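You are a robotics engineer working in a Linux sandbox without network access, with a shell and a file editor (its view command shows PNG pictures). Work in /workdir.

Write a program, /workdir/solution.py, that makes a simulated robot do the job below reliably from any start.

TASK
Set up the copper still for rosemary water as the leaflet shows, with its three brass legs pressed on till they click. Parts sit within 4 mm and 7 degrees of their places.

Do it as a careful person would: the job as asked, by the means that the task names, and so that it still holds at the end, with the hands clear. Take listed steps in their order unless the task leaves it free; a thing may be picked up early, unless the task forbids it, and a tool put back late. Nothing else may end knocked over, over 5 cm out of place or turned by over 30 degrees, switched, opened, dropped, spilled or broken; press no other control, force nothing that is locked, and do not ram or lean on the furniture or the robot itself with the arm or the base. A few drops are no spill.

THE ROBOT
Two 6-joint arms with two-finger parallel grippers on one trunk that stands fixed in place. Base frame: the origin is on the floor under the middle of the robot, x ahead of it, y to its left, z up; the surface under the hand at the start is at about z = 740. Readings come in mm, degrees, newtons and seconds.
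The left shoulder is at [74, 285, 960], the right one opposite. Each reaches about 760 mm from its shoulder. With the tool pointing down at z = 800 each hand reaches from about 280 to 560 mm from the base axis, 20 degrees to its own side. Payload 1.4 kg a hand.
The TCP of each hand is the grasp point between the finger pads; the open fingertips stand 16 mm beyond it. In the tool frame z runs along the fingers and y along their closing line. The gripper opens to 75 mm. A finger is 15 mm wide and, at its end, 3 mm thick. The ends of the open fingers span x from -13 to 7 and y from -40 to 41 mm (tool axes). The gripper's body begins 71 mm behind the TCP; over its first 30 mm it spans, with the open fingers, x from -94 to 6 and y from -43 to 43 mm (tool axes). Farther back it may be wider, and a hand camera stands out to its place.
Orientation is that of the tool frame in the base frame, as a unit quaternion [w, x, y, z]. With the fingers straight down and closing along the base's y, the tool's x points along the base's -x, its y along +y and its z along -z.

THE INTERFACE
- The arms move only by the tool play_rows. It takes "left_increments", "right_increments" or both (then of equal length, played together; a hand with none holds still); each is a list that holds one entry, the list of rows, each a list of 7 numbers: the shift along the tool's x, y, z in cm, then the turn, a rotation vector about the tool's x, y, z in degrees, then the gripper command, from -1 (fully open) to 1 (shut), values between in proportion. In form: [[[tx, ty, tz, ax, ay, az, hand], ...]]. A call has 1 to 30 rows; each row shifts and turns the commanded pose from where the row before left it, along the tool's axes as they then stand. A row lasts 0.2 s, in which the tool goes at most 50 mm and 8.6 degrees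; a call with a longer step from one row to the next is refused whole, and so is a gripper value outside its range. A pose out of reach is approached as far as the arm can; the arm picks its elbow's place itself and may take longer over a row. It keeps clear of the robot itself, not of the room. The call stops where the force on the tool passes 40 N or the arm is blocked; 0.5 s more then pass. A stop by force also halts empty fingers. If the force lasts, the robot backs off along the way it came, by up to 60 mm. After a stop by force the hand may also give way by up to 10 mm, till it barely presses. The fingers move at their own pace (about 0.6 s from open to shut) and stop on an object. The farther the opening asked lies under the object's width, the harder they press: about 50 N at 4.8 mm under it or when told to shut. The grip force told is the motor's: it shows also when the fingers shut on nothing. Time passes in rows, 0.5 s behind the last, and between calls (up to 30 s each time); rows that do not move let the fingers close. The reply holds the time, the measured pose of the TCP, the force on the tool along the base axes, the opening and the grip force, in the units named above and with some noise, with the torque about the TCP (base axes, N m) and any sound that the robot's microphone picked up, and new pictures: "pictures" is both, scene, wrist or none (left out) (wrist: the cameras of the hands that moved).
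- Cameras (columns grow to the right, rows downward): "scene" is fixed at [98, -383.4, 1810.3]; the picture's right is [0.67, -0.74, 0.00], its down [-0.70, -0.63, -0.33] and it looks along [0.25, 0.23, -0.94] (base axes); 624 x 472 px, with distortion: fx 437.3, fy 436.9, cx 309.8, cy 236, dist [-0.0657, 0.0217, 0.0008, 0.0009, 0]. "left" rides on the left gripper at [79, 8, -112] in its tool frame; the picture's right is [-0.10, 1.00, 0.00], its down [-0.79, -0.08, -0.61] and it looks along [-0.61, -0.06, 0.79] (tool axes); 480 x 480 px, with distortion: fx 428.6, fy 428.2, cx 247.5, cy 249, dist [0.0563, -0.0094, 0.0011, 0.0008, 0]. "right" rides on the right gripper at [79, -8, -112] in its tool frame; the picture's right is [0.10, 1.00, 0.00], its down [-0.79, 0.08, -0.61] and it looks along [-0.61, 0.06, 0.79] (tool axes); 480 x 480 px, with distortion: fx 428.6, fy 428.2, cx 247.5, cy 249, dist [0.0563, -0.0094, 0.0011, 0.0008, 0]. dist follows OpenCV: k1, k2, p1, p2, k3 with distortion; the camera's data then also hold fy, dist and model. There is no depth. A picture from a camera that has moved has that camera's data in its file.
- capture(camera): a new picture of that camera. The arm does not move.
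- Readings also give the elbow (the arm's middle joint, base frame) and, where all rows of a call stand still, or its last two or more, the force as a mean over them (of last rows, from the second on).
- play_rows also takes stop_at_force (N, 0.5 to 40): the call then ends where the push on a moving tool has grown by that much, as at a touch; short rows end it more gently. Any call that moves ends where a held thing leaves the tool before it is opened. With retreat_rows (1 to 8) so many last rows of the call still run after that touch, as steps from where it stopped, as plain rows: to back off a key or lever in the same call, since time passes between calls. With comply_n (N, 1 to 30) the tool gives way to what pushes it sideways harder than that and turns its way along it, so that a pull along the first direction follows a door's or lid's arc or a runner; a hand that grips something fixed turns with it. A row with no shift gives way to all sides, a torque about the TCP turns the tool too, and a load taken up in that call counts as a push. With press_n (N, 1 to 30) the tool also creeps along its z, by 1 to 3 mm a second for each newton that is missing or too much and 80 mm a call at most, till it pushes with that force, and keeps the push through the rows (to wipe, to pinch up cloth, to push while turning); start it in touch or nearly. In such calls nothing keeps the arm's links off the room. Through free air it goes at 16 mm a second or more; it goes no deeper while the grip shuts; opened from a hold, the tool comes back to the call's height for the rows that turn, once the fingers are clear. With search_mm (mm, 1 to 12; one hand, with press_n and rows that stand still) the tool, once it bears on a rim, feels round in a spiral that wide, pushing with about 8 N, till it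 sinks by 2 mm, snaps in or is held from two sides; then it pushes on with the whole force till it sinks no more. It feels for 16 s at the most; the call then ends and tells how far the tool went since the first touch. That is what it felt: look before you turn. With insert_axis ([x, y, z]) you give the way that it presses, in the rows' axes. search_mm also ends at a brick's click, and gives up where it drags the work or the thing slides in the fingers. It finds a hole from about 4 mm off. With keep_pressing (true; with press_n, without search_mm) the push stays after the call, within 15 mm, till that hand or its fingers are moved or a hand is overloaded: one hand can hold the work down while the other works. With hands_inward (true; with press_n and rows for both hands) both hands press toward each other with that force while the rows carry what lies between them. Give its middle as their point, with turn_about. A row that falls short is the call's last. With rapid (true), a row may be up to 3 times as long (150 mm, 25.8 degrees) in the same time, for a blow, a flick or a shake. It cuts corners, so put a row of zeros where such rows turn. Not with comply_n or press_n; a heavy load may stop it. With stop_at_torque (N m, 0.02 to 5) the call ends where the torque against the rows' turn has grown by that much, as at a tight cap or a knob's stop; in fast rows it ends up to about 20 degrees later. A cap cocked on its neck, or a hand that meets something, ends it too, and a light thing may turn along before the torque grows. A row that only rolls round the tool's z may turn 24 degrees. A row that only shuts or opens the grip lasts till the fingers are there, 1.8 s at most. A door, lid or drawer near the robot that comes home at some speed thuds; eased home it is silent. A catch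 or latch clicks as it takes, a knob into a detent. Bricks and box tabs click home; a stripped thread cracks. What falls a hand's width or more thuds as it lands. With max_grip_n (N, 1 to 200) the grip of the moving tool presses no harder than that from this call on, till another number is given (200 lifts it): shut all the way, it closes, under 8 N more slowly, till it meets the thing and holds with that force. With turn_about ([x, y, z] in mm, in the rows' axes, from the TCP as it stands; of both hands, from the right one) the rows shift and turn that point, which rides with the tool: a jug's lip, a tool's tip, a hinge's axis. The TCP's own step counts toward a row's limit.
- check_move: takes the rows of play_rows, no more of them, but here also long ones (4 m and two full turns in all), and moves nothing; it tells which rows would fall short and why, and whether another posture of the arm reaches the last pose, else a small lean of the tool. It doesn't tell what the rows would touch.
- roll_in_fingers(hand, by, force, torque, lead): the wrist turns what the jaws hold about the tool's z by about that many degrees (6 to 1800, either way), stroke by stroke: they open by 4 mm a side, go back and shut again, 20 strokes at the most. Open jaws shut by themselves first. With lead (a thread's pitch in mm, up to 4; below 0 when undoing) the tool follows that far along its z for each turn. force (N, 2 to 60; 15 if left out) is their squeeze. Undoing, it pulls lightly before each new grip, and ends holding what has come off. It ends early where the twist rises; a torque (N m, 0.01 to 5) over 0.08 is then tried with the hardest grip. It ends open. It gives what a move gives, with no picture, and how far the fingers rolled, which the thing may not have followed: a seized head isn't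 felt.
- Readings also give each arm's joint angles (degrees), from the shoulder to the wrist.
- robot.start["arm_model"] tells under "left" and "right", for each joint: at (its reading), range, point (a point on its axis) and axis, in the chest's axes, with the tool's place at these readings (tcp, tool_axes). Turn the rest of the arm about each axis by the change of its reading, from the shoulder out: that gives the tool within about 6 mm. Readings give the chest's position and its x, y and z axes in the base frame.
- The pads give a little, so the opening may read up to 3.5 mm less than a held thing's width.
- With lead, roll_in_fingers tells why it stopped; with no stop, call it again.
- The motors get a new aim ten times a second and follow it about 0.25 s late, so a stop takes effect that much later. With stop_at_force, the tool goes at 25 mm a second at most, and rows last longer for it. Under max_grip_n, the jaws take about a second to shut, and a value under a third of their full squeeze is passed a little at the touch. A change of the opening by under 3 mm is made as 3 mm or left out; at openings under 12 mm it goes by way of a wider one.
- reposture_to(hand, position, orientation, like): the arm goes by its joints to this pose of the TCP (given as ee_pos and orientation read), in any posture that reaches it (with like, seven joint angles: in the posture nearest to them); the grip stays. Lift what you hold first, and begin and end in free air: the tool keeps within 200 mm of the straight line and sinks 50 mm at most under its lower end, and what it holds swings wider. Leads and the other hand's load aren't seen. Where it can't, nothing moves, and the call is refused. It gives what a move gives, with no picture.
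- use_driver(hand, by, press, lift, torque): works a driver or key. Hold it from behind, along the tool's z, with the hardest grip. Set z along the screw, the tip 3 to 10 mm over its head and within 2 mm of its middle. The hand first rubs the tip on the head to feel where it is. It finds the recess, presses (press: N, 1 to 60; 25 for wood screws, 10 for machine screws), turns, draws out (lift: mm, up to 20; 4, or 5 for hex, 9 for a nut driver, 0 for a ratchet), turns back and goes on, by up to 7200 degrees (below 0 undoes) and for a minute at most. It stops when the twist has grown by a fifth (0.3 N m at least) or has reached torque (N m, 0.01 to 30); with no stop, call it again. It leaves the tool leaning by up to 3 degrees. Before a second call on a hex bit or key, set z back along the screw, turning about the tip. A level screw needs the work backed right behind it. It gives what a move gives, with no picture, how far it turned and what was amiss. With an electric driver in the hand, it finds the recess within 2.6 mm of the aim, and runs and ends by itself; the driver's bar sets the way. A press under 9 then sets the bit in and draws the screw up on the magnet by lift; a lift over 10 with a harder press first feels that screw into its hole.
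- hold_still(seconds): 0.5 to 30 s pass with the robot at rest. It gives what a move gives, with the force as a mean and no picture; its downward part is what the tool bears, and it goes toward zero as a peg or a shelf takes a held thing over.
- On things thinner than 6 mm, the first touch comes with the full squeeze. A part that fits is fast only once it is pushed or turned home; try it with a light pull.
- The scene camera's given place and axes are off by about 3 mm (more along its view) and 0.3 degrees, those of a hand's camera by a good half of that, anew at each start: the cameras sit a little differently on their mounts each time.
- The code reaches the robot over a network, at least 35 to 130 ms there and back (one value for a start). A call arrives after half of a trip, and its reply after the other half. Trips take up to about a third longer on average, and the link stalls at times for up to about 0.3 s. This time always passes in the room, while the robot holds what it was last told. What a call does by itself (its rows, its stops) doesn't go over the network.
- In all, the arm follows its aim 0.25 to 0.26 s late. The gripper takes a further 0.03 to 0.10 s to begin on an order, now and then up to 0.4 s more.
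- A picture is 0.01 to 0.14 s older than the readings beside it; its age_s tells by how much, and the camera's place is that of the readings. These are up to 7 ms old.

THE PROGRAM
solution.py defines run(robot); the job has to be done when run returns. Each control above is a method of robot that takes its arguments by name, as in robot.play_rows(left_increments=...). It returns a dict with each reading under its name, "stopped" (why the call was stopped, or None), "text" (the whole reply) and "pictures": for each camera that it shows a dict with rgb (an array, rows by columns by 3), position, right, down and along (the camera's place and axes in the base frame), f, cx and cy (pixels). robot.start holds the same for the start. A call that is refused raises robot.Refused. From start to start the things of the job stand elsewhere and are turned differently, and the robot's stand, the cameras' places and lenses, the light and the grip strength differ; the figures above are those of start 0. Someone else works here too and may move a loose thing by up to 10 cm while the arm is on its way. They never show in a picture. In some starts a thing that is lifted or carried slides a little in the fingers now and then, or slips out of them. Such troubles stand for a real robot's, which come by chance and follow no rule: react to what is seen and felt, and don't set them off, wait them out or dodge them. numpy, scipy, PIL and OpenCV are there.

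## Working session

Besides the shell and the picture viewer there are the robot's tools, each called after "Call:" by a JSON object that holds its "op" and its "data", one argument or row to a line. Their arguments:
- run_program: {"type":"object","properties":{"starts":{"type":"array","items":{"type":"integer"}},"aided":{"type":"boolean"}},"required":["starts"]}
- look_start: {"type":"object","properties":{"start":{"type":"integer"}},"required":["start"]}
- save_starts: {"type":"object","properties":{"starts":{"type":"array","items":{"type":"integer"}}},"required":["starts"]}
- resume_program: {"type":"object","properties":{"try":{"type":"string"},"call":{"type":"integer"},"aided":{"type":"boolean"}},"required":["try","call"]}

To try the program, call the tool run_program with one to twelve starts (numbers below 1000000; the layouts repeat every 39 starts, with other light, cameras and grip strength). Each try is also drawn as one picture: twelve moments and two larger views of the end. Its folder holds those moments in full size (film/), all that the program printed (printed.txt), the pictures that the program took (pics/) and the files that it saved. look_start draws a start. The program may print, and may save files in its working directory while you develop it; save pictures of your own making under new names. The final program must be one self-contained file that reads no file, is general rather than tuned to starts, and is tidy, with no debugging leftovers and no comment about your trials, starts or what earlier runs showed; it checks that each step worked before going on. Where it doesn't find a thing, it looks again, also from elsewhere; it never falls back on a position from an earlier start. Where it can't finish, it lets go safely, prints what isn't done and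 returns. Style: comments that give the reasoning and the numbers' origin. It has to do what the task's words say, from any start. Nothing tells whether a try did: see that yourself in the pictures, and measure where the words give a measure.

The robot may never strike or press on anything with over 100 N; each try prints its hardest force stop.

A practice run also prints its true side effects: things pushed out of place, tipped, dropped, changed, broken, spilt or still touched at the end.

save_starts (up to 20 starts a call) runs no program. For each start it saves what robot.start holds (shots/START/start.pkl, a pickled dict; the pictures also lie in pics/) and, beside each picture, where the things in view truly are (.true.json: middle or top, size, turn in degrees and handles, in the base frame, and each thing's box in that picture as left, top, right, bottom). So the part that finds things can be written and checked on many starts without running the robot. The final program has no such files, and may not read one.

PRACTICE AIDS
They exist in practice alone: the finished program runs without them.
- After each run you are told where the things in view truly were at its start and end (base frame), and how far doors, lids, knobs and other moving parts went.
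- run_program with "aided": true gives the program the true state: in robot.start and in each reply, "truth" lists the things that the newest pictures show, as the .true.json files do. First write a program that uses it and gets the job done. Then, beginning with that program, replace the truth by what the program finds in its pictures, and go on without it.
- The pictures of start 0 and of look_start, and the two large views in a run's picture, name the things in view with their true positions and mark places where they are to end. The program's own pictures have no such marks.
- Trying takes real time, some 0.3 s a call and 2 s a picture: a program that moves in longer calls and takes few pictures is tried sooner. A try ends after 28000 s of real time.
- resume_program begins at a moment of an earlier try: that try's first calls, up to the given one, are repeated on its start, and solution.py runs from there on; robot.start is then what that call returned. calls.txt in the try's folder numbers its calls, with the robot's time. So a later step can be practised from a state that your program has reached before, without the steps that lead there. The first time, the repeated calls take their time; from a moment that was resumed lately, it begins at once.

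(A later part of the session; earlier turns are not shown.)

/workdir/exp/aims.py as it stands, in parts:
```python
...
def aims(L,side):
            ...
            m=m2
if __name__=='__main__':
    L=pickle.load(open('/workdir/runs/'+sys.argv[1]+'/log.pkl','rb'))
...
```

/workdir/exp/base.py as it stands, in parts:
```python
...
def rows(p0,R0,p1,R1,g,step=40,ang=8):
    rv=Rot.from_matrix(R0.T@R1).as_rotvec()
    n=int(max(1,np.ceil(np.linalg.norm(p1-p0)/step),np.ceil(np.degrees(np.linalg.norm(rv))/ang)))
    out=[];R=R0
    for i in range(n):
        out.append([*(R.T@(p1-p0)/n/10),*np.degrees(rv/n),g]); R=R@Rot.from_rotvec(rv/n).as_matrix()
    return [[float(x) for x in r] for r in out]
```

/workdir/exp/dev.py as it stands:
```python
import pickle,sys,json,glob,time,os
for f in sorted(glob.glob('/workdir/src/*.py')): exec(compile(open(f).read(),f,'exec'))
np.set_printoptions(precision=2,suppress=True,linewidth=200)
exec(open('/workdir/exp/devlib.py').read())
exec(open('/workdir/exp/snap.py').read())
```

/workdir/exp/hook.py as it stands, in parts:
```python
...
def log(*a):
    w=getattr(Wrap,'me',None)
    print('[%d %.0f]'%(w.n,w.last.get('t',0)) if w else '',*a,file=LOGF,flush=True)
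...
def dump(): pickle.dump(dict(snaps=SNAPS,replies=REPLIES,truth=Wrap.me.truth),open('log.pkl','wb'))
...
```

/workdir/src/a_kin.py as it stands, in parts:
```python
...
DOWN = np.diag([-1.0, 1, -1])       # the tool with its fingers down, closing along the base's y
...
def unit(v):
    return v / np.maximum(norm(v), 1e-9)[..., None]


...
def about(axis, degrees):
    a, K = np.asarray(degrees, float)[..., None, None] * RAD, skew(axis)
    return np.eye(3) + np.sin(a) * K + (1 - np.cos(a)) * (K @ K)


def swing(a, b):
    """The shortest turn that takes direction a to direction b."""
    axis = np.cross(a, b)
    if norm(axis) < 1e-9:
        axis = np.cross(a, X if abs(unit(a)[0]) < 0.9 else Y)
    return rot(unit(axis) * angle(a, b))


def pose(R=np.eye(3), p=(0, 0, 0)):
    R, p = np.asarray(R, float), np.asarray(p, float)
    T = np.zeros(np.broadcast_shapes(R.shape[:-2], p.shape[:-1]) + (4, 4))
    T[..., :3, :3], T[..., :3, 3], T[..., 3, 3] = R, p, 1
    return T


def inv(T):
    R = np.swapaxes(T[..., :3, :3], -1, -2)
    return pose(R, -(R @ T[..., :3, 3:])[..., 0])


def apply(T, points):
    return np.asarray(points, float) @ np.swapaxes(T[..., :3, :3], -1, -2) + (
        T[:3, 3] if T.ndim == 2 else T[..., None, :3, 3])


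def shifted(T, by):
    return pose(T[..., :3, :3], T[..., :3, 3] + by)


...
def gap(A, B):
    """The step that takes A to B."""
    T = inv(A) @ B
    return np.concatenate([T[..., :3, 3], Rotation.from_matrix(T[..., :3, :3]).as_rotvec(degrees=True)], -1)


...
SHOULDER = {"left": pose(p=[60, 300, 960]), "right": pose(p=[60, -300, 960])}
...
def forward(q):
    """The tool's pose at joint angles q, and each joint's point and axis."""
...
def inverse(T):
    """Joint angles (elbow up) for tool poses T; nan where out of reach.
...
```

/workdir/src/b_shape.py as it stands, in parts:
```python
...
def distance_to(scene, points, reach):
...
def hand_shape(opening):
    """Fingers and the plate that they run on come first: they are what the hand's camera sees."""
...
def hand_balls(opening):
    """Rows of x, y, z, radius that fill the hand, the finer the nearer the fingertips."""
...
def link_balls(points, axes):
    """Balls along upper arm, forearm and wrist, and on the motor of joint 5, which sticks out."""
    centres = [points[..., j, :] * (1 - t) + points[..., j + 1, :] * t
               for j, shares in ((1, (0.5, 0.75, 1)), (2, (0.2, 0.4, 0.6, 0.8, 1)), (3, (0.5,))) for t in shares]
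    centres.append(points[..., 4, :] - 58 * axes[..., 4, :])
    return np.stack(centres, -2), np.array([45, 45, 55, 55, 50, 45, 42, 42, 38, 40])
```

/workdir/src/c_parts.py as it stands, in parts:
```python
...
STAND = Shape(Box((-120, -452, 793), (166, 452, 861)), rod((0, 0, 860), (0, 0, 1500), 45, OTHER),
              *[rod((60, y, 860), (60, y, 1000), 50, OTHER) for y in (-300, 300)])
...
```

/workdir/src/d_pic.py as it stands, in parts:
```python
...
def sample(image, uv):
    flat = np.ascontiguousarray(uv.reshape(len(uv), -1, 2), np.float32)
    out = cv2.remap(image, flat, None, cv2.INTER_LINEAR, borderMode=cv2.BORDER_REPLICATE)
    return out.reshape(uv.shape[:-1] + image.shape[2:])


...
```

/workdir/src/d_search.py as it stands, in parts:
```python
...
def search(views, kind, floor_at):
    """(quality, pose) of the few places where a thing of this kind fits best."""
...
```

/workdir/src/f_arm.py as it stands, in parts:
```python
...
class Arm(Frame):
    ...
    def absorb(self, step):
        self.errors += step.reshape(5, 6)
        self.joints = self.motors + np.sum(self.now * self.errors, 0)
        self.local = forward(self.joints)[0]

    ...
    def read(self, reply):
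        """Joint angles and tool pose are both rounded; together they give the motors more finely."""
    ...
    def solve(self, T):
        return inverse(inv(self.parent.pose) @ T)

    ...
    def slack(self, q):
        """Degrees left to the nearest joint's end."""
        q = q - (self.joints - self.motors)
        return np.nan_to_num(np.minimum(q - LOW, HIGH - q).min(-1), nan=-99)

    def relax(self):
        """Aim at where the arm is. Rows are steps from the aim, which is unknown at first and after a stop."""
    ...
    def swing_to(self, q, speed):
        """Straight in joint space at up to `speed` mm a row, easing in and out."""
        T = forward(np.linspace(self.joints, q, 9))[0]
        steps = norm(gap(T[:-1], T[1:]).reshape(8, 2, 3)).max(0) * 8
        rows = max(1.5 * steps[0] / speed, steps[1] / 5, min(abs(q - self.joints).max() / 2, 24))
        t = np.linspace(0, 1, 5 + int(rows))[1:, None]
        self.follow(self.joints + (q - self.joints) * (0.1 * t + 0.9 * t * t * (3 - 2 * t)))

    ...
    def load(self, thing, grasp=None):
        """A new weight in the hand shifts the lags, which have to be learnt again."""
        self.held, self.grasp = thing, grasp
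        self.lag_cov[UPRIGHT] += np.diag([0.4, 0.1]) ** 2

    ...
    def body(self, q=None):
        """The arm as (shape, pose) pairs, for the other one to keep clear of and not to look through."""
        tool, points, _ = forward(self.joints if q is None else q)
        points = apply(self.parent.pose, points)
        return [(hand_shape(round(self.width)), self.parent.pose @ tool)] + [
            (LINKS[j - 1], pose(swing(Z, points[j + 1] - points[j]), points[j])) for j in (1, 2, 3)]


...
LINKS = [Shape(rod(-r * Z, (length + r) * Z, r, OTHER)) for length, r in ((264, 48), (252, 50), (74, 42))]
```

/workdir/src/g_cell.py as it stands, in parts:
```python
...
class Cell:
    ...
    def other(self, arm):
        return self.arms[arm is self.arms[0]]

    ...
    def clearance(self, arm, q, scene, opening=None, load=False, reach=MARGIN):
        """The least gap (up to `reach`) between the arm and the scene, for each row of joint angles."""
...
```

```bash
cd /workdir; cat > /tmp/t.py <<'E'
exec(open('/workdir/exp/aims.py').read().split("if __name__")[0])
L=pickle.load(open('/workdir/runs/016_start15/log.pkl','rb'))
for n,Q,m,m2,r,a in aims(L,'right'):
    if 1200<=n<=1334 and len(Q)>1:
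        lag=Q[-1]-m2
        if n in(1314,1316,1332,1334) : print(n,'aim',Q[-1].round(1),'m',m2.round(1),r['text'][:700].replace('\n',' | '));print()
        elif abs(lag).max()>1.3: print(n,lag.round(1),m2.round(0))
import collections,re
c=collections.Counter()
for run in glob.glob('/workdir/runs/01[456]*/log.pkl'):
    L=pickle.load(open(run,'rb'))
    for r in L['replies']:
        t=r['r']['text'].split('\n')
        for l in t:
            if not re.match(r'^(t|left_|right_|chest)',l): c[re.sub(r'[-0-9.]+','#',l)[:160]]+=1
for k,v in c.most_common(40): print(v,k)
E
OMP_NUM_THREADS=1 python /tmp/t.py
```

```text
1200 [-0.5 -0.9  2.2 -1.9 -0.5  0. ] [-15. -16.  95.  68.  93.   2.]
1238 [-0.7  1.   1.4 -2.1  0.5  0. ] [-25.  13. 103.  61.  97.  49.]
1240 [-0.   0.6  1.5 -1.4  0.7 -0. ] [  9.  40.  66.  66. 105.  59.]
1242 [-0.3 -0.6  2.  -2.1 -0.7 -0.9] [ 14.   5. 112.  59.  96.  52.]
1244 [-0.4  0.8  1.  -1.7 -0.4 -0.8] [-23.  38.  70.  57.  89. -20.]
1246 [-0.  -0.6  2.1 -1.3  0.6  0.3] [ 39.   5. 112.  60.  96.  53.]
1248 [-0.3 -0.8  4.4 -2.7  0.4 -0.6] [24. 56. 36. 73. 99. 26.]
1250 [-0.3 -0.4  2.7 -2.4  0.3  0.1] [-12.  59.  32.  77. 102.  38.]
1252 [-0.1 -0.4  1.7 -2.2 -0.6 -0. ] [ -4.   1. 118.  59.  97.  58.]
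1254 [-0.4  1.3  0.2 -1.4  0.2 -0.3] [-42.  11. 105.  60.  98.  56.]
1256 [ 0.2  0.5  1.7 -1.5 -0.1 -0.1] [43. 30. 78. 68. 95. 58.]
1258 [-0.3 -1.   3.8 -2.7 -0.3 -0.7] [ 4. 60. 32. 74. 95.  7.]
1260 [-0.4 -2.3  3.6 -2.8 -0.4 -0.6] [-25.  54.  34.  77.  94.   1.]
1262 [ 0.  -2.3  4.5 -3.2  0.5 -0.6] [  -4.   63.   26.   82.  106. -111.]
1264 [-0.2 -0.6  2.1 -2.6 -0.2  0.4] [-15.   5. 109.  63.  98.  29.]
1265 [-0.7 -0.4  2.  -2.7 -0.4 -0.1] [-17.  -7. 125.  59.  97.  57.]
1267 [-0.1  0.7  1.3 -1.3 -0.2 -0.7] [14. 26. 86. 65. 96. 53.]
1269 [-0.7 -1.5  2.9 -1.6 -0.8 -1.1] [-15. -15.  95.  68.  93.   2.]
1280 [-0.1  0.8  1.2 -1.9  0.4 -0.1] [28. 30. 79. 64. 94.  6.]
1282 [-0.5  0.2  2.2 -3.  -0.5 -0.7] [20. 35. 75. 55. 93. -2.]
1284 [ 0.1  0.1  2.4 -2.   0.7  0.3] [28. 42. 62. 60. 94.  6.]
1286 [-0.9 -1.7  3.  -1.1 -0.7 -0.7] [-15. -16.  95.  67.  92.   2.]
1314 aim [-27.9  25.   89.7  70.5  95.4  -1.4] m [-27.1  24.   89.   71.8  94.9  -0.5] t: 3822.8 | left_ee_pos: [317.6, 361.1, 1091.9] | left_orientation: [0.272, -0.135, 0.952, 0.027] | left_force: [0.1, 0.3, -1.6] | left_moment: [0.04, 0.05, 0.0] | left_gripper_width: 27.6 | left_finger_force: 0.0 | left_joint angles: [-13.8, -16.1, 0.0, 95.1, 69.3, 90.0, 2.3] | left_elbow: [7.8, 286.9, 1213.9] | right_ee_pos: [331.6, -455.0, 925.4] | right_orientation: [-0.051, 0.227, 0.972, -0.031] | right_force: [-4.8, 3.6, -1.2] | right_moment: [0.06, -0.14, 0.01] | right_gripper_width: 75.0 | right_finger_force: 0.2 | right_joint angles: [-27.1, 24.0, 0.0, 89.1, 71.8, 94.9, -0.5] | right_elbow: [173.0, -357.9, 1200.9] | right joints allow a turn about the tool's z of: [120.0, -120.0] | chest position: [0.1, -0.1, 959.9] | c

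1316 aim [-15.5  58.4  35.8  70.7  92.7  -2.1] m [-15.3  59.8  30.3  74.1  93.3  -1.3] t: 3829.8 | left_ee_pos: [317.8, 361.1, 1092.4] | left_orientation: [0.273, -0.134, 0.952, 0.027] | left_force: [-0.2, 1.1, -2.9] | left_moment: [0.02, 0.02, -0.01] | left_gripper_width: 27.6 | left_finger_force: 0.2 | left_joint angles: [-13.7, -16.1, 0.0, 95.0, 69.3, 90.0, 2.3] | left_elbow: [7.8, 286.9, 1213.9] | right_ee_pos: [555.3, -446.4, 909.3] | right_orientation: [0.132, 0.125, 0.982, -0.047] | right_force: [-5.1, 1.5, -1.1] | right_moment: [-0.06, -0.07, -0.05] | right_gripper_width: 75.0 | right_finger_force: 0.1 | right_joint angles: [-15.3, 59.8, 0.0, 30.3, 74.1, 93.3, -1.3] | right_elbow: [299.1, -365.1, 1092.9] | right joints allow a turn about the tool's z of: [120.0, -120.0] | chest position: [0.1, -0.1, 959.

1318 [-0.1 -0.9  2.3 -2.5  0.6 -0.2] [ 12.  10. 107.  67.  94.   3.]
1320 [-0.7  0.7  1.4 -2.2 -0.2 -0.9] [-5. 32. 76. 65. 94. -2.]
1322 [ 0.1 -1.3  2.6 -1.5 -0.  -0. ] [40. 26. 86. 73. 92.  6.]
1324 [-0.8 -1.1  2.2 -2.6  0.2 -0.9] [ -2.  15. 101.  69.  94.  -0.]
1326 [-0.7  1.   0.6 -1.9  0.1  0. ] [-34.  35.  71.  67.  95.   5.]
1328 [-0.2 -1.   1.9 -2.5  0.2 -0.3] [-20.  33.  76.  46.  96.   6.]
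1330 [-0.4 -0.3  1.7 -1.2 -0.1 -1.1] [-15.  11. 108.  74.  95.  -1.]
1332 aim [  -4.4   62.    29.2   79.9  106.8 -112.2] m [  -4.2   66.4   18.    82.9  106.5 -111.4] t: 3876.8 | left_ee_pos: [318.7, 360.7, 1095.0] | left_orientation: [0.278, -0.133, 0.951, 0.026] | left_force: [-0.4, 1.2, 0.0] | left_moment: [0.01, 0.01, 0.0] | left_gripper_width: 27.6 | left_finger_force: 0.0 | left_joint angles: [-13.6, -16.3, 0.0, 94.7, 69.2, 89.9, 2.4] | left_elbow: [8.0, 287.1, 1213.1] | right_ee_pos: [616.5, -427.7, 936.5] | right_orientation: [0.062, 0.782, -0.597, 0.168] | right_force: [-3.5, 0.4, 0.8] | right_moment: [0.08, -0.3, -0.05] | right_gripper_width: 75.0 | right_finger_force: 0.0 | right_joint angles: [-4.2, 66.4, 0.0, 18.0, 82.9, 106.5, -111.4] | right_elbow: [321.0, -318.9, 1066.0] | right joints allow a turn about the tool's z of: [0.0, 0.0] | chest position: [0.1, -0.1, 959.9] | chest 

1334 aim [ 2.8 33.  78.4 51.4 91.3 -6.6] m [  -4.2   66.    18.5   82.2  106.4 -111.3] t: 3878.4 | left_ee_pos: [318.7, 360.7, 1095.1] | left_orientation: [0.278, -0.134, 0.951, 0.027] | left_force: [0.9, 1.4, -0.1] | left_moment: [-0.05, 0.03, 0.02] | left_gripper_width: 27.6 | left_finger_force: 0.2 | left_joint angles: [-13.6, -16.3, 0.0, 94.7, 69.2, 89.9, 2.4] | left_elbow: [8.0, 287.1, 1213.1] | right_ee_pos: [618.1, -427.7, 938.0] | right_orientation: [0.06, 0.781, -0.597, 0.172] | right_force: [0.3, -0.3, -1.1] | right_moment: [0.01, -0.14, 0.03] | right_gripper_width: 75.0 | right_finger_force: 0.0 | right_joint angles: [-4.2, 66.0, 0.0, 18.5, 82.2, 106.4, -111.3] | right_elbow: [320.0, -319.1, 1067.1] | right hand out of reach, approached as far as the arm can: row 1 (row 1: joint 4 at its end (1 is a

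3653 left joints allow a turn about the tool's z of: [#, #]
2792 right joints allow a turn about the tool's z of: [#, #]
165 stops so far: #
49 right hand out of reach, approached as far as the arm can: row # (row #: the arm would meet the robot's body; short by # mm and # degrees)
45 right hand out of reach, approached as far as the arm can: row # (row #: joint # at its end (# is at the shoulder); short by # mm and # degrees)
11 right hand out of reach, approached as far as the arm can: row # (row #: joint #, # at its end (# is at the shoulder); short by # mm and # degrees)
5 left hand out of reach, approached as far as the arm can: row # (row #: the arm would meet the robot's body; short by # mm and # degrees)
4 stops so far: #, the hardest at # N
1 right hand out of reach, approached as far as the arm can: row # (row #: the arm would meet the other arm; short by # mm and # degrees)
1 stopped in row # (right hand): the force on the tool passed its limit at # N (the readings are from after the stop); the commanded pose is now the measured one
1 right hand out of reach, approached as far as the arm can: row # (row #: the arm can't take that pose from this posture; short by # mm and # degrees)
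1 stopped in row # (right hand): the arm was blocked (forearm on something outside); the commanded pose is now the measured one
```

```bash
cd /workdir; cat > /tmp/t.py <<'E'
exec(open('/workdir/exp/aims.py').read().split("if __name__")[0])
import re
S=pickle.load(open('/workdir/shots/0/start.pkl','rb'))
for j in S['arm_model']['right']['joints'] if 'joints' in S['arm_model']['right'] else S['arm_model']['right']: print(j)
for run in sorted(glob.glob('/workdir/runs/01[3456]*/log.pkl')):
  L=pickle.load(open(run,'rb'))
  for side in('left','right'):
    last=-99
    try:
      for n,Q,m,m2,r,a in aims(L,side):
        if 'out of reach' in r['text']:
            if n-last>30:
                t=re.search('out of reach.*',r['text']).group(0);k=int(re.search(r'row (\d+)',t).group(1))
                print(run.split('/')[3],side,n,len(Q),t[44:200],'\n    aim',Q[k-1].round(0),'from',m.round(0),'to',m2.round(0),Q[-1].round(0))
            last=n
    except Exception as e: print(run,e)
E
OMP_NUM_THREADS=1 python /tmp/t.py
```

```text
at
range
point
axis
slides
tcp
tool_axes
016_start12 left 591 7 an: row 6 (row 6: the arm would meet the robot's body; short by 5.0 mm and 0.0 degrees) 
    aim [-78.  61.  64.  -1.  89.   2.] from [-76.  56.  68.  -2.  89.   2.] to [-77.  60.  62.   0.  89.   2.] [-78.  62.  63.  -1.  89.   2.]
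016_start12 right 324 13 an: row 3 (row 3: the arm would meet the other arm; short by 4.0 mm and 0.0 degrees) 
    aim [ 35.  38.  91.  59. 102. -48.] from [ 34.  40.  92.  56. 103. -49.] to [ 34.  39.  92.  58. 103. -49.] [ 36.  36.  86.  66. 102. -47.]
016_start12 right 462 6 an: row 1 (row 1: the arm would meet the robot's body; short by 8.0 mm and 0.0 degrees) 
    aim [-16.   0. 148.  21.  88. -17.] from [-17.   1. 149.  18.  87. -19.] to [-18.   6. 149.  12.  85. -19.] [-14.   0. 149.  21.  88. -16.]
016_start15 right 1334 28 an: row 1 (row 1: joint 4 at its end (1 is at the shoulder); short by 14.0 mm and 3.0 degrees) 
    aim [  -4.   65.   20.   80.  106. -111.] from [  -4.   66.   18.   83.  106. -111.] to [  -4.   66.   19.   82.  106. -111.] [ 3. 33. 78. 51. 91. -7.]
```

```bash
cd /workdir; cat > /tmp/t.py <<'E'
exec(open('/workdir/exp/aims.py').read().split("if __name__")[0])
import re
S=pickle.load(open('/workdir/shots/0/start.pkl','rb'))
print(S['arm_model']['right']['range'],S['arm_model']['left']['range'],S['arm_model']['right']['at'])
for run,side,a_,b_ in (('016_start12','left',585,600),('016_start12','right',318,330),('016_start12','right',455,480),('016_start15','right',1195,1202)):
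  L=pickle.load(open('/workdir/runs/%s/log.pkl'%run,'rb'))
  print(run,side)
  for n,Q,m,m2,r,a in aims(L,side):
    if a_<=n<=b_: 
        t=re.search('out of reach.*',r['text'])
        print(n,len(Q),'m',m2.round(0),'lag',(Q[-1]-m2).round(1),r[side+'_ee_pos'],t.group(0)[44:140] if t else '')
E
OMP_NUM_THREADS=1 python /tmp/t.py
```

```text
[[-148.0, 173.0], [-88.0, 118.0], [0.0, 0.0], [2.0, 175.0], [-88.0, 88.0], [2.0, 178.0], [-118.0, 118.0]] [[-148.0, 173.0], [-88.0, 118.0], [0.0, 0.0], [2.0, 175.0], [-88.0, 88.0], [2.0, 178.0], [-118.0, 118.0]] [5.54, -0.58, 0.0, 107.58, 74.25, 89.32, 5.32]
016_start12 left
585 6 m [-73.  54.  49.  41.  90.  11.] lag [-1.  -1.2  4.4 -2.  -0.2 -0.2] [237.4, -264.6, 896.0] 
586 1 m [-73.  54.  49.  41.  91.  11.] lag [-1.  -1.1  4.4 -2.  -0.3 -0.1] [237.3, -264.6, 896.1] 
587 2 m [-73.  54.  49.  41.  90.  10.] lag [-1.  -1.2  4.5 -2.  -0.2  0.1] [236.9, -264.7, 896.1] 
588 19 m [-51.  23.  65.  58.  96.  13.] lag [-0.4 -2.3  2.8 -0.3  0.5  0.7] [345.5, -68.9, 1044.7] 
589 28 m [-76.  56.  68.  -2.  89.   2.] lag [-1.1 -0.2  4.  -2.5 -0.4 -0.1] [218.8, -337.5, 859.5] 
590 1 m [-76.  56.  68.  -2.  89.   2.] lag [-1.1 -0.2  4.  -2.5 -0.3 -0.1] [218.8, -337.5, 859.4] 
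591 7 m [-77.  60.  62.   0.  89.   2.] lag [-1.   1.7  0.8 -0.7 -0.  -0.5] [218.6, -349.3, 846.3] an: row 6 (row 6: the arm would meet the robot's body; short by 5.0 mm and 0.0 degrees)
592 11 m [-76.  64.  56.   2.  90.   2.] lag [-1.2  6.2 -5.5  1.7 -0.1 -0.5] [222.4, -361.2, 844.9] an: row 8 (row 8: the arm would meet the robot's body; short by 4.0 mm and 0.0 degrees)
593 1 m [-76.  64.  56.   2.  90.   2.] lag [-1.2  6.2 -5.5  1.7 -0.1 -0.5] [222.4, -361.2, 845.0] 
594 7 m [-76.  61.  63.  -1.  89.   3.] lag [-1.3  4.8 -2.4 -1.5 -0.4 -0.8] [218.9, -344.4, 828.4] an: row 5 (row 5: the arm would meet the robot's body; short by 5.0 mm and 0.0 degrees)
595 13 m [-76.  67.  51.   4.  89.   3.] lag [-1.4  7.3 -4.6  0.1 -0.4 -1. ] [225.1, -369.7, 839.3] 
596 1 m [-76.  67.  51.   4.  89.   3.] lag [-1.4  7.3 -4.6  0.1 -0.5 -1. ] [225.2, -369.5, 839.0] 
597 9 m [-76.  63.  61.  -1.  89.   3.] lag [-1.6  5.1 -0.2 -3.3 -0.6 -1.2] [220.6, -350.9, 827.7] an: row 7 (row 7: the arm would meet the robot's body; short by 5.0 mm and 0.0 degrees)
598 15 m [-77.  69.  48.   4.  89.   3.] lag [-1.5  7.3 -1.8 -2.2 -0.4 -1.4] [226.9, -375.6, 836.8] 
599 1 m [-76.  69.  47.   4.  89.   3.] lag [-1.6  7.3 -1.7 -2.3 -0.5 -1.4] [226.9, -375.6, 837.7] 
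600 13 m [-76.  62.  60.  -2.  89.   3.] lag [-1.8  6.6  2.7 -5.2 -0.6 -1.8] [223.5, -359.4, 844.9] an: row 11 (row 11: the arm would meet the robot's body; short by 5.0 mm and 0.0 degrees)
016_start12 right
319 4 m [ 34.  37.  90.  61. 103. -49.] lag [ 0.4 -1.5 -0.5  0.6  0.4  0.1] [387.0, -161.6, 845.5] 
320 9 m [ 34.  39.  92.  57. 103. -49.] lag [ 0.5  0.5  1.1 -1.3  0.4  0.1] [389.2, -160.7, 824.9] 
321 1 m [ 34.  39.  92.  57. 103. -49.] lag [ 0.5  0.5  1.  -1.3  0.3  0.1] [389.1, -160.8, 824.9] 
323 2 m [ 34.  40.  92.  56. 103. -49.] lag [ 0.5  0.3  0.5 -0.8  0.3  0.2] [387.6, -161.8, 821.5] 
324 13 m [ 34.  39.  92.  58. 103. -49.] lag [ 1.8 -3.4 -6.   8.3 -0.4  1.9] [386.2, -159.7, 828.0] an: row 3 (row 3: the arm would meet the other arm; short by 4.0 mm and 0.0 degrees)
325 1 m [ 34.  39.  92.  58. 103. -49.] lag [ 1.8 -3.4 -6.   8.3 -0.3  2. ] [386.2, -159.6, 828.1] 
326 28 m [-17. -18. 104.  63.  88.  -5.] lag [ 2.3  1.  -9.8  8.7  0.4  2.6] [314.4, -375.8, 1061.4] 
016_start12 right
455 28 m [ 10. -15. 138.  30.  88. -29.] lag [ 2.7 -3.3 -7.5  9.9  1.7  2. ] [325.6, -270.2, 899.5] 
456 14 m [-13.  -3. 140.  43.  92. -28.] lag [ 2.5 -5.2 -5.2 10.7  0.1  2.6] [227.3, -367.9, 846.6] 
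457 1 m [-13.  -3. 140.  43.  92. -28.] lag [ 2.5 -5.2 -5.2 10.7  0.2  2.6] [227.5, -367.9, 846.6] 
458 2 m [-13.  -3. 140.  43.  92. -28.] lag [ 2.5 -5.2 -5.2 10.7  0.2  2.6] [227.6, -367.9, 846.6] 
459 9 m [-18.  -3. 149.  24.  87. -20.] lag [ 2.7 -8.3 -3.4 10.4 -0.3  3.3] [244.4, -367.4, 810.5] 
460 1 m [-18.  -3. 149.  24.  87. -20.] lag [ 2.7 -8.3 -3.4 10.4 -0.3  3.3] [244.4, -367.4, 810.5] 
461 4 m [-17.   1. 149.  18.  87. -19.] lag [ 3.  -8.7 -2.6 11.8  0.1  3.2] [258.9, -367.3, 796.8] 
462 6 m [-18.   6. 149.  12.  85. -19.] lag [ 3.9 -5.8  0.2  9.5  2.9  3.5] [272.0, -368.6, 782.1] an: row 1 (row 1: the arm would meet the robot's body; short by 8.0 mm and 0.0 degrees)
463 1 m [-18.   6. 149.  12.  85. -19.] lag [ 4.  -5.8  0.2  9.6  2.9  3.5] [272.5, -368.8, 782.1] 
464 12 m [-18.   7. 149.  11.  85. -19.] lag [30.  -3.9 -8.1 22.4 24.3 27.2] [273.4, -369.4, 780.4] an: row 1 (row 1: the arm would meet the robot's body; short by 30.0 mm and 5.0 degrees)
465 16 m [-18.   7. 149.  11.  85. -19.] lag [27.9  0.9 -6.1 14.6 24.3 25.1] [273.4, -369.4, 780.4] an: row 1 (row 1: the arm would meet the robot's body; short by 23.0 mm and 6.0 degrees)
466 1 m [-18.   7. 149.  11.  85. -19.] lag [27.9  0.9 -6.1 14.6 24.3 25. ] [273.4, -369.4, 780.4] 
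467 18 m [-18.   7. 149.  11.  85. -19.] lag [35.2 -5.1 -8.5 25.5 24.3 32.6] [273.4, -369.4, 780.4] an: row 1 (row 1: the arm would meet the robot's body; short by 15.0 mm and 6.0 degrees)
468 21 m [-18.   7. 149.  11.  85. -19.] lag [33.1 -0.4 -6.2 17.7 24.3 30.4] [273.4, -369.4, 780.3] an: row 1 (row 1: the arm would meet the robot's body; short by 30.0 mm and 6.0 degrees)
469 1 m [-18.   7. 149.  11.  85. -19.] lag [33.1 -0.4 -6.2 17.7 24.3 30.4] [273.4, -369.4, 780.3] 
470 21 m [-18.   7. 149.  11.  85. -19.] lag [40.5 -5.5 -9.6 28.7 24.2 38.2] [273.4, -369.4, 780.3] an: row 1 (row 1: the arm would meet the robot's body; short by 25.0 mm and 6.0 degrees)
471 26 m [-18.   7. 149.  11.  85. -19.] lag [38.4 -1.1 -7.  21.  24.3 36. ] [273.4, -369.4, 780.3] an: row 1 (row 1: the arm would meet the robot's body; short by 37.0 mm and 6.0 degrees)
472 1 m [-18.   7. 149.  11.  85. -19.] lag [38.4 -1.1 -7.  21.  24.3 36. ] [273.4, -369.4, 780.3] 
473 2 m [-18.   7. 148.  11.  84. -19.] lag [38.  -1.  -6.9 21.4 25.  35.4] [276.9, -366.3, 780.9] 
474 2 m [-18.   7. 149.  10.  86. -19.] lag [38.  -1.  -6.9 21.9 23.3 35.4] [277.1, -371.8, 780.9] 
475 11 m [-18.   7. 149.  10.  86. -19.] lag [  0.3 -14.8  -4.4  17.   -0.2  -0.1] [277.0, -371.8, 780.8] an: row 1 (row 1: the arm would meet the robot's body; short by 35.0 mm and 7.0 degrees)
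476 28 m [-18.   7. 149.  10.  86. -19.] lag [ 12.4 -18.7 -11.9  42.    5.3 -62.3] [277.0, -371.8, 780.8] an: row 1 (row 1: the arm would meet the robot's body; short by 46.0 mm and 2.0 degrees)
477 1 m [-18.   7. 149.  10.  86. -19.] lag [ 12.4 -18.7 -11.9  42.    5.3 -62.3] [277.0, -371.8, 780.8] 
478 30 m [-18.   7. 149.  10.  86. -19.] lag [ 10.1 -31.1  -0.4  27.4  23.4  56.1] [276.9, -371.9, 780.8] an: row 1 (row 1: the arm would meet the robot's body; short by 10.0 mm and 8.0 degrees)
479 7 m [-21.   3. 151.  11.  87. -13.] lag [ 14.8 -32.6  -2.7  31.5  26.8  61.3] [262.6, -378.5, 787.0] 
480 1 m [-21.   3. 151.  11.  87. -13.] lag [ 14.8 -32.6  -2.7  31.5  26.8  61.3] [262.5, -378.5, 787.0] 
016_start15 right
1195 1 m [ 29.  43.  58.  72.  90. -40.] lag [ 0.2  0.3  2.  -1.6  0.1  0.1] [462.1, -107.9, 921.7] 
1196 20 m [ -4.  40.  65.  70.  91. -50.] lag [-0.5 -1.1  2.  -2.1  0.1 -0.4] [489.5, -367.8, 916.0] 
1197 1 m [ -4.  40.  65.  70.  91. -50.] lag [-0.5 -1.1  2.  -2.1  0.1 -0.4] [489.5, -367.8, 916.0] 
1198 28 m [  -5.   62.   25.   83.  106. -111.] lag [-0.3 -1.1  4.8 -3.1  0.7 -0.6] [601.6, -430.5, 939.4] 
1199 1 m [  -5.   63.   23.   83.  106. -111.] lag [-0.4 -2.1  6.9 -2.9  0.6 -0.6] [607.0, -430.7, 940.9] 
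1200 29 m [-15. -16.  95.  68.  93.   2.] lag [-0.5 -0.9  2.2 -1.9 -0.5  0. ] [320.8, -376.8, 1094.9] 
```

```bash
cd /workdir; cat > /tmp/t.py <<'E'
exec(open('/workdir/exp/aims.py').read().split("if __name__")[0])
import re
for run in ('016_start15','016_start22','015_start22'):
 for side in('left','right'):
  L=pickle.load(open('/workdir/runs/%s/log.pkl'%run,'rb'))
  print(run,side);rows=0;last=-999
  for n,Q,m,m2,r,a in aims(L,side):
    rows+=len(Q)
    if len(Q)>5 and abs(m2[1:]-[-15,95,70,90,0]).max()<5 and n<1334 and n-last>100:
        last=n
        T=forward(Q[-1])[0];U=forward(m2)[0]
        print(n,rows,'lag',(Q[-1]-m2).round(1),'from',np.sign(m2-m).astype(int),(T-U)[:3,3].round(1))
E
OMP_NUM_THREADS=1 python /tmp/t.py
```

```text
016_start15 left
21 261 lag [-0.2 -0.6 -0.6  0.7 -0.7 -0.6] from [ 1 -1 -1  1 -1 -1] [-3.1  0.   5. ]
156 919 lag [ 0.  -0.9  0.5  0.8  0.  -0.3] from [ 1 -1  1  1 -1  1] [-6.1 -1.9 -0.6]
432 1892 lag [-0.1 -0.5  0.6 -0.4  0.3 -0.3] from [ 1 -1  1 -1  1 -1] [-0.4 -1.6 -0.3]
546 2811 lag [ 0.4 -1.   1.5 -0.2 -0.1 -0.4] from [ 1 -1  1  1 -1 -1] [-4.9  0.3 -4. ]
652 3400 lag [ 0.3 -1.3  1.7 -0.1 -0.  -0.3] from [ 1 -1  1  1 -1 -1] [-6.2 -0.4 -4. ]
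757 4260 lag [ 0.4 -1.   0.9 -0.2  0.4  0.5] from [ 1 -1  1  1  1  1] [-3.8  0.1 -0.6]
864 4848 lag [ 0.6 -0.7  0.8  0.8 -0.1  0.1] from [ 1 -1  1  1 -1 -1] [-7.1  1.5 -2.8]
965 5673 lag [ 0.3 -1.1  1.   0.3  0.3  0.4] from [ 1 -1 -1  1  1  1] [-5.6 -0.7 -1.2]
1074 6247 lag [ 0.1 -1.6  2.  -0.1 -0.2 -0.3] from [ 1 -1  1  1 -1 -1] [-7.6 -0.9 -4.3]
1237 7497 lag [ 0.7 -1.2  1.1 -0.5  0.3  0. ] from [ 1 -1  1 -1 -1 -1] [-3.4  1.6 -0. ]
016_start15 right
3 20 lag [ 0.3 -0.9  0.4 -0.9 -0.1  0.8] from [ 1 -1  1 -1 -1  1] [1.4 2.3 3.4]
107 794 lag [-0.3 -0.8  0.8 -0.3  0.4  0.7] from [-1 -1  1  1  1  1] [-2.6 -1.3 -0.2]
277 1277 lag [-0.  -0.9  1.3 -0.1  0.2  0.6] from [-1 -1  1  1  1  1] [-4.5  0.9 -3.4]
419 1424 lag [-0.3 -0.8  0.2  0.3  0.4  0.4] from [-1 -1 -1  1  1  1] [-4.2 -1.2  1.8]
575 2281 lag [ 0.5 -1.   1.5 -0.9  0.5  0.8] from [ 1 -1  1  1  1  1] [-1.6  1.9 -2.9]
721 3168 lag [ 0.  -0.9  1.4 -0.1 -0.4 -0.2] from [-1 -1  1  1 -1 -1] [-4.3  2.3 -4.2]
854 3982 lag [-0.4 -1.2  2.2 -0.6 -0.4 -0.2] from [-1 -1  1  1 -1 -1] [-5.2  0.2 -6.2]
994 4820 lag [ 0.  -1.1  2.3 -1.8  0.3  0.4] from [ 1 -1  1 -1  1  1] [-0.3 -0.3 -5. ]
1134 5676 lag [-0.6 -1.3  2.5 -2.  -0.4 -0.1] from [-1 -1  1 -1 -1  1] [-0.9 -1.4 -5.1]
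1269 6533 lag [-0.7 -1.5  2.9 -1.6 -0.8 -1.1] from [-1 -1  1  1 -1 -1] [-3.7 -0.6 -7.2]
016_start22 left
21 265 lag [ 0.2 -0.6  0.5  0.4  0.1  0.7] from [ 1 -1  1  1 -1  1] [-4.2  0.2 -0.7]
200 1116 lag [ 0.3 -0.5  0.5  0.4  0.1  0. ] from [ 1 -1  1  1 -1 -1] [-3.9  0.1 -1.5]
421 1706 lag [ 0.1  0.3 -0.4  0.5  0.  -0.2] from [ 1 -1  1  1  1  1] [-0.5  0.   0.4]
016_start22 right
3 20 lag [ 0.1 -0.8  0.4 -0.4 -0.1 -0.2] from [-1 -1  1 -1 -1 -1] [-0.6  0.9  1.9]
131 976 lag [-0.1 -0.2 -0.7  0.4  0.3  0.4] from [-1 -1 -1  1  1  1] [-0.7 -0.8  4.6]
254 1303 lag [ 0.1 -0.4 -0.4  0.5  0.5  0.4] from [-1 -1 -1  1  1  1] [-2.  -0.2  3.2]
465 1612 lag [ 0.5 -0.4 -0.9  0.8  0.7  0.7] from [-1 -1 -1  1  1  1] [-2.2  1.5  5.5]
015_start22 left
20 146 lag [ 0.1 -0.7  1.   0.  -0.   0.4] from [ 1 -1  1  1 -1  1] [-4.  -0.3 -2.7]
201 688 lag [ 0.8 -0.6  0.8  0.2  0.6  0.4] from [ 1 -1  1  1 -1  1] [-4.6  1.3 -2.4]
303 924 lag [ 0.7  0.2 -0.8  0.8  0.3 -0.3] from [ 1  1 -1  1 -1 -1] [-1.6  1.8  2.3]
773 2376 lag [ 0.3 -0.4 -0.6  1.3 -0.4 -0.1] from [ 1 -1  1  1 -1 -1] [-5.3  1.1  3. ]
015_start22 right
3 9 lag [ 0.  -0.6  0.6 -0.6 -0.2 -0.1] from [-1 -1  1 -1 -1 -1] [-0.1  0.7  0.5]
145 602 lag [-0.1 -0.2 -1.1  0.4 -0.3  0.6] from [-1 -1 -1  1 -1  1] [0.6 1.  6.3]
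344 1066 lag [-1.2 -0.1 -0.8  0.6 -0.1 -0.4] from [-1 -1 -1  1  1  1] [-2.6 -5.3  4.1]
```

```bash
cd /workdir; cat exp/build.sh; cat > exp/probe.py <<'E'


import pickle,re
def run(robot):
    C=Cell(robot);L,R=C.arms;rng=np.random.default_rng(1);out=[]
    def rows_for(arm,Ts):
        cur=arm.aim;rows=[]
        for T in Ts:
            g=gap(cur,T);rows.append(list(g*[.1,.1,.1,1,1,1])+[-1]);cur=T
        return rows
    def probe(arm,scene,tag,sample,count):
        done=0
        while done<count:
            q=sample()
            if not np.isfinite(q).all() or arm.slack(q)<8: continue
            c=C.clearance(arm,q[None],scene,reach=100)[0]
            if not 45<c<70: continue
            # walk down the gradient of the clearance
            Q=[q]
            for i in range(22):
                T=forward(Q[-1])[0]
                cand=inverse(np.array([shifted(T,4*d) for d in np.r_[np.eye(3),-np.eye(3)]]))
                if not np.isfinite(cand).all(): break
                g=C.clearance(arm,cand,scene,reach=100);g=unit(g[3:]-g[:3])
                Q.append(inverse(shifted(T,3*g)))
            Q=np.array(Q)
            if len(Q)<23 or not np.isfinite(Q).all() or arm.slack(Q).min()<4 or C.clearance(arm,Q[-1:],scene,reach=100)[0]>5: continue
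            way=np.linspace(inverse(arm.aim),q,8)[1:-1]
            if C.clearance(arm,way,scene+[(STAND,np.eye(4))],reach=100).min()<35: continue
            try: r=robot.check_move(**{arm.side+'_increments':[rows_for(arm,forward(np.r_[way,Q])[0])]})
            except robot.Refused as e: print('refused',e);continue
            out.append(dict(tag=tag,side=arm.side,Q=np.r_[way,Q],other=C.other(arm).motors,text=r['text']));done+=1
            if done==1: print(r['text'][:900])
    for a in C.arms:
        a.errors[:]=0;a.absorb(np.zeros(30))
    L.swing_to(np.array([15.,-15,95,70,90,0]),40)
    def near_stand():
        T=pose(about(Z,rng.uniform(-100,100))@about(Y,-rng.uniform(-30,70))@DOWN@about(Z,rng.uniform(-60,60)),[rng.uniform(200,380),rng.uniform(-500,200),rng.uniform(770,900)])
        return R.solve(T)
    probe(R,[(STAND,np.eye(4))],'stand',near_stand,60)
    for ql in ([-35.,30,85,50,90,0],[-45,45,70,10,60,40],[-20,35,80,20,130,-30]):
        L.swing_to(np.array(ql)-[0,25,0,-15,0,0],40)
        L.relax();L.errors[:]=0;L.absorb(np.zeros(30))
        def near_other():
            T=pose(about(Z,rng.uniform(-60,120))@about(Y,-rng.uniform(-20,80))@DOWN@about(Z,rng.uniform(-60,60)),L.pose[:3,3]+rng.normal(0,130,3))
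            return R.solve(T)
        probe(R,L.body(),'other',near_other,40)
    pickle.dump(out,open('probe.pkl','wb'))
E
exp/build.sh exp/probe.py
```

```text
#!/bin/bash
cd /workdir; cat src/*.py "$@" > solution.py; python -m py_compile solution.py && wc -l solution.py
2112 solution.py
```

Call:
{"op": "run_program", "data": {
  "starts": [15],
  "aided": true
}}

```text
start 15: the program ran to its end; ended at 72 s after 189 calls; force stops 0; side effects: none; picture: runs/017_start15/film.png
truly, at the start (base frame, mm): still plinth middle [493.0, -40.0, 764.0], turned -90.0 degrees; copper boiler middle [553.0, 182.0, 783.0], turned -90.0 degrees; red seal middle [438.0, 185.0, 753.0], turned -90.0 degrees; copper column middle [574.0, 353.0, 779.0], turned -179.0 degrees; herb basket middle [346.0, 192.0, 780.0], turned -90.0 degrees; red seal middle [393.0, 290.0, 753.0], turned 164.0 degrees; copper dome middle [490.0, 315.0, 779.0], turned 164.0 degrees; blue bottle middle [323.0, -221.0, 775.0], turned -180.0 degrees; drip cone middle [334.0, -468.0, 756.0], turned -66.0 degrees; cooler cradle middle [589.0, -277.0, 756.0], turned -92.0 degrees; copper cooler middle [616.0, -426.0, 778.0], turned 158.0 degrees; copper coil middle [541.0, -470.0, 787.0], turned 176.0 degrees; arched pipe middle [353.0, -40.0, 785.0], turned -90.0 degrees; dial thermometer middle [484.0, -403.0, 763.0], turned 156.0 degrees; brass leg middle [433.0, -230.0, 798.0], turned -90.0 degrees; brass leg middle [433.0, -276.0, 798.0], turned -90.0 degrees
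truly, at the end (base frame, mm): still plinth middle [493.0, -40.0, 764.0], turned -90.0 degrees; copper boiler middle [553.0, 182.0, 783.0], turned -90.0 degrees; red seal middle [438.0, 185.0, 753.0], turned -90.0 degrees; copper column middle [574.0, 353.0, 779.0], turned -179.0 degrees; herb basket middle [346.0, 192.0, 780.0], turned -90.0 degrees; red seal middle [393.0, 290.0, 753.0], turned 164.0 degrees; copper dome middle [490.0, 315.0, 779.0], turned 164.0 degrees; blue bottle middle [323.0, -221.0, 775.0], turned -180.0 degrees; drip cone middle [334.0, -468.0, 756.0], turned -66.0 degrees; cooler cradle middle [589.0, -277.0, 756.0], turned -92.0 degrees; copper cooler middle [616.0, -426.0, 778.0], turned 158.0 degrees; copper coil middle [541.0, -470.0, 787.0], turned 176.0 degrees; arched pipe middle [353.0, -40.0, 785.0], turned -90.0 degrees; dial thermometer middle [484.0, -403.0, 763.0], turned 156.0 degrees; brass leg middle [433.0, -230.0, 798.0], turned -90.0 degrees; brass leg middle [433.0, -276.0, 798.0], turned -90.0 degrees
right hand would fall short: row 26, 27, 28, 29 (row 26: the arm would meet the robot's body; short by 3.0 mm and 0.0 degrees; no clear posture reaches the last pose from here; it does with the tool turned by [4.0, 14.0, 2.0] degrees about the base axes)
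every row is in reach
right hand would fall short: row 27, 28, 29 (row 27: the arm would meet the other arm; short by 4.0 mm and 0.0 degrees; no clear posture reaches the last pose from here; it does with the tool turned by [7.0, -11.0, -8.0] degrees about the base axes)
every row is in reach
```

```bash
cd /workdir; cat > /tmp/t.py <<'E'
exec(open('/workdir/exp/dev.py').read())
import re
O=pickle.load(open('/workdir/runs/017_start15/probe.pkl','rb'))
def balls(side,q,opening=75):
    T,points,axes=forward(q);hand=hand_balls(opening);links,radii=link_balls(points,axes)
    return apply(SHOULDER[side],np.concatenate([apply(T,hand[:,:3]),links],-2)),np.r_[hand[:,3],radii],np.r_[hand[:,:3],np.zeros((10,3))]
def body(side,q):
    tool,points,_=forward(q);points=apply(SHOULDER[side],points)
    return [(hand_shape(75),SHOULDER[side]@tool)]+[(LINKS[j-1],pose(swing(Z,points[j+1]-points[j]),points[j])) for j in(1,2,3)]
res={'stand':[],'other':[]}
for o in O:
    m=re.search(r'\(row (\d+): ([^;]*); short by ([\d.]+)',o['text'])
    k=int(m.group(1))-1 if m else len(o['Q'])-1
    scene=[(STAND,np.eye(4))] if o['tag']=='stand' else body('left',o['other'])
    c,r,loc=balls('right',o['Q'][k]);d=distance_to(scene,c,150)-r;i=d.argmin()
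    which=''
    if o['tag']=='other':
        j=np.argmin([distance_to([s],c[i][None],200)[0] for s in scene]);which='vs %d %s'%(j,apply(inv(scene[j][1]),c[i]).round(0))
    res[o['tag']].append((d[i],'%5.1f %s ball %d r%.0f %s at %s %s'%(d[i],(m.group(2)[-12:]+' '+m.group(3)) if m else 'FREE',i-len(r),r[i],loc[i].round(0),c[i].round(0),which)))
for t in res:
    print(t,np.percentile([x[0] for x in res[t]],[0,25,50,75,90,100]))
    for x in sorted(res[t],reverse=True)[:22]: print('  ',x[1])
E
OMP_NUM_THREADS=1 python /tmp/t.py
```

```text
stand [-17.59  -6.14  -3.71   1.25   3.48   8.1 ]
     8.1 robot's body 3.0 ball -12 r21 [  83.   -7. -116.] at [ 129. -261.  944.] 
     4.7 FREE ball -48 r12 [-66. -49. -54.] at [ 181. -322.  878.] 
     4.1 FREE ball -11 r21 [  83.    7. -116.] at [ 191. -323.  886.] 
     4.0 FREE ball -57 r7 [  0.  44. -28.] at [177.   6. 862.] 
     3.9 FREE ball -65 r5 [  2.  42. -17.] at [ 173. -311.  870.] 
     3.5 FREE ball -11 r21 [  83.    7. -116.] at [ 191. -476.  886.] 
     3.5 robot's body 4.0 ball -12 r21 [  83.   -7. -116.] at [ 134. -306.  984.] 
     3.4 FREE ball -41 r12 [ -5.  49. -54.] at [ 181. -249.  876.] 
     3.0 FREE ball -18 r33 [ -44.    0. -170.] at [ 202. -421.  897.] 
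     2.6 FREE ball -25 r15 [ -6. -50. -74.] at [ 183. -470.  879.] 
     2.6 robot's body 3.0 ball -12 r21 [  83.   -7. -116.] at [ 125. -266.  982.] 
     2.0 FREE ball -12 r21 [  83.   -7. -116.] at [ 189. -277.  884.] 
     1.8 robot's body 3.0 ball -12 r21 [  83.   -7. -116.] at [ 123. -263.  989.] 
     1.6 robot's body 3.0 ball -106 r1 [  4. -39.  14.] at [ 169. -395.  828.] 
     1.5 FREE ball -11 r21 [  83.    7. -116.] at [ 189. -204.  884.] 
     1.2 FREE ball -21 r15 [ -6.  50. -74.] at [ 182. -247.  877.] 
     0.2 robot's body 3.0 ball -12 r21 [  83.   -7. -116.] at [ 115. -255.  985.] 
    -0.4 FREE ball -64 r7 [-37. -44. -28.] at [ 173. -428.  868.] 
    -0.4 FREE ball -50 r10 [ -3. -47. -41.] at [ 175. -110.  870.] 
    -1.6 robot's body 3.0 ball -12 r21 [  83.   -7. -116.] at [ 128. -289.  993.] 
    -1.7 FREE ball -11 r21 [  83.    7. -116.] at [ 185. -179.  880.] 
    -1.8 FREE ball -21 r15 [ -6.  50. -74.] at [ 179. -398.  874.] 
other [-15.52  -4.84  -0.31   2.41   4.13  50.58]
    50.6 robot's body 32.0 ball -1 r40 [0. 0. 0.] at [ 233.   -8. 1027.] vs 0 [  36. -154.    2.]
    22.8 FREE ball -2 r38 [0. 0. 0.] at [ 413. -233. 1232.] vs 0 [-236. -105.  -65.]
     5.0 FREE ball -106 r1 [  4. -39.  14.] at [ 348.   14. 1171.] vs 0 [-99. -70. -94.]
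     4.9 FREE ball -1 r40 [0. 0. 0.] at [ 344.  -21. 1196.] vs 0 [  52. -107.  -16.]
     4.9 FREE ball -3 r42 [0. 0. 0.] at [ 427. -159. 1169.] vs 0 [-141. -107.  -45.]
     4.9 FREE ball -1 r40 [0. 0. 0.] at [ 378. -139. 1158.] vs 0 [-116. -126.  -90.]
     4.7 FREE ball -106 r1 [  4. -39.  14.] at [ 348.   14. 1171.] vs 0 [-99. -70. -94.]
     4.6 FREE ball -36 r15 [-81.  50. -74.] at [ 387.  -34. 1175.] vs 0 [-155.  -87.  -72.]
     4.6 FREE ball -1 r40 [0. 0. 0.] at [ 378. -125. 1149.] vs 0 [-100. -125.  -90.]
     4.5 FREE ball -1 r40 [0. 0. 0.] at [ 452.  -53. 1188.] vs 0 [-33. -79.  53.]
     4.5 FREE ball -109 r1 [-5. 39. 14.] at [ 307.   53. 1082.] vs 0 [-11. -61. -37.]
     4.5 FREE ball -3 r42 [0. 0. 0.] at [ 381. -177. 1186.] vs 0 [-164. -124.  -89.]
     4.1 FREE ball -1 r40 [0. 0. 0.] at [ 388.  -64. 1145.] vs 0 [ 46. -78.  57.]
     4.0 FREE ball -37 r15 [-81.  25. -74.] at [ 416. -149. 1199.] vs 0 [-149.  -85.  -68.]
     4.0 FREE ball -1 r40 [0. 0. 0.] at [ 377.  -79. 1118.] vs 0 [ -44. -124.  -89.]
     3.9 FREE ball -1 r40 [0. 0. 0.] at [ 529.  -65. 1085.] vs 0 [-19. -78.  58.]
     3.8 FREE ball -35 r15 [-56. -50. -74.] at [ 305.   93. 1104.] vs 0 [121.  10. -82.]
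     3.5 FREE ball -36 r15 [-81.  50. -74.] at [ 369.  -14. 1130.] vs 0 [-112.  -81.  -43.]
     3.5 FREE ball -1 r40 [0. 0. 0.] at [ 424.    2. 1067.] vs 0 [48. 31. 52.]
     3.5 FREE ball -11 r21 [  83.    7. -116.] at [ 417.  -16. 1122.] vs 0 [ 27. -23.  39.]
     3.4 FREE ball -87 r3 [-18.  40.  -1.] at [ 416.  -11. 1156.] vs 0 [ 10. -45.  20.]
     3.4 FREE ball -1 r40 [0. 0. 0.] at [ 358.  -18. 1205.] vs 0 [  35. -107.  -18.]
```

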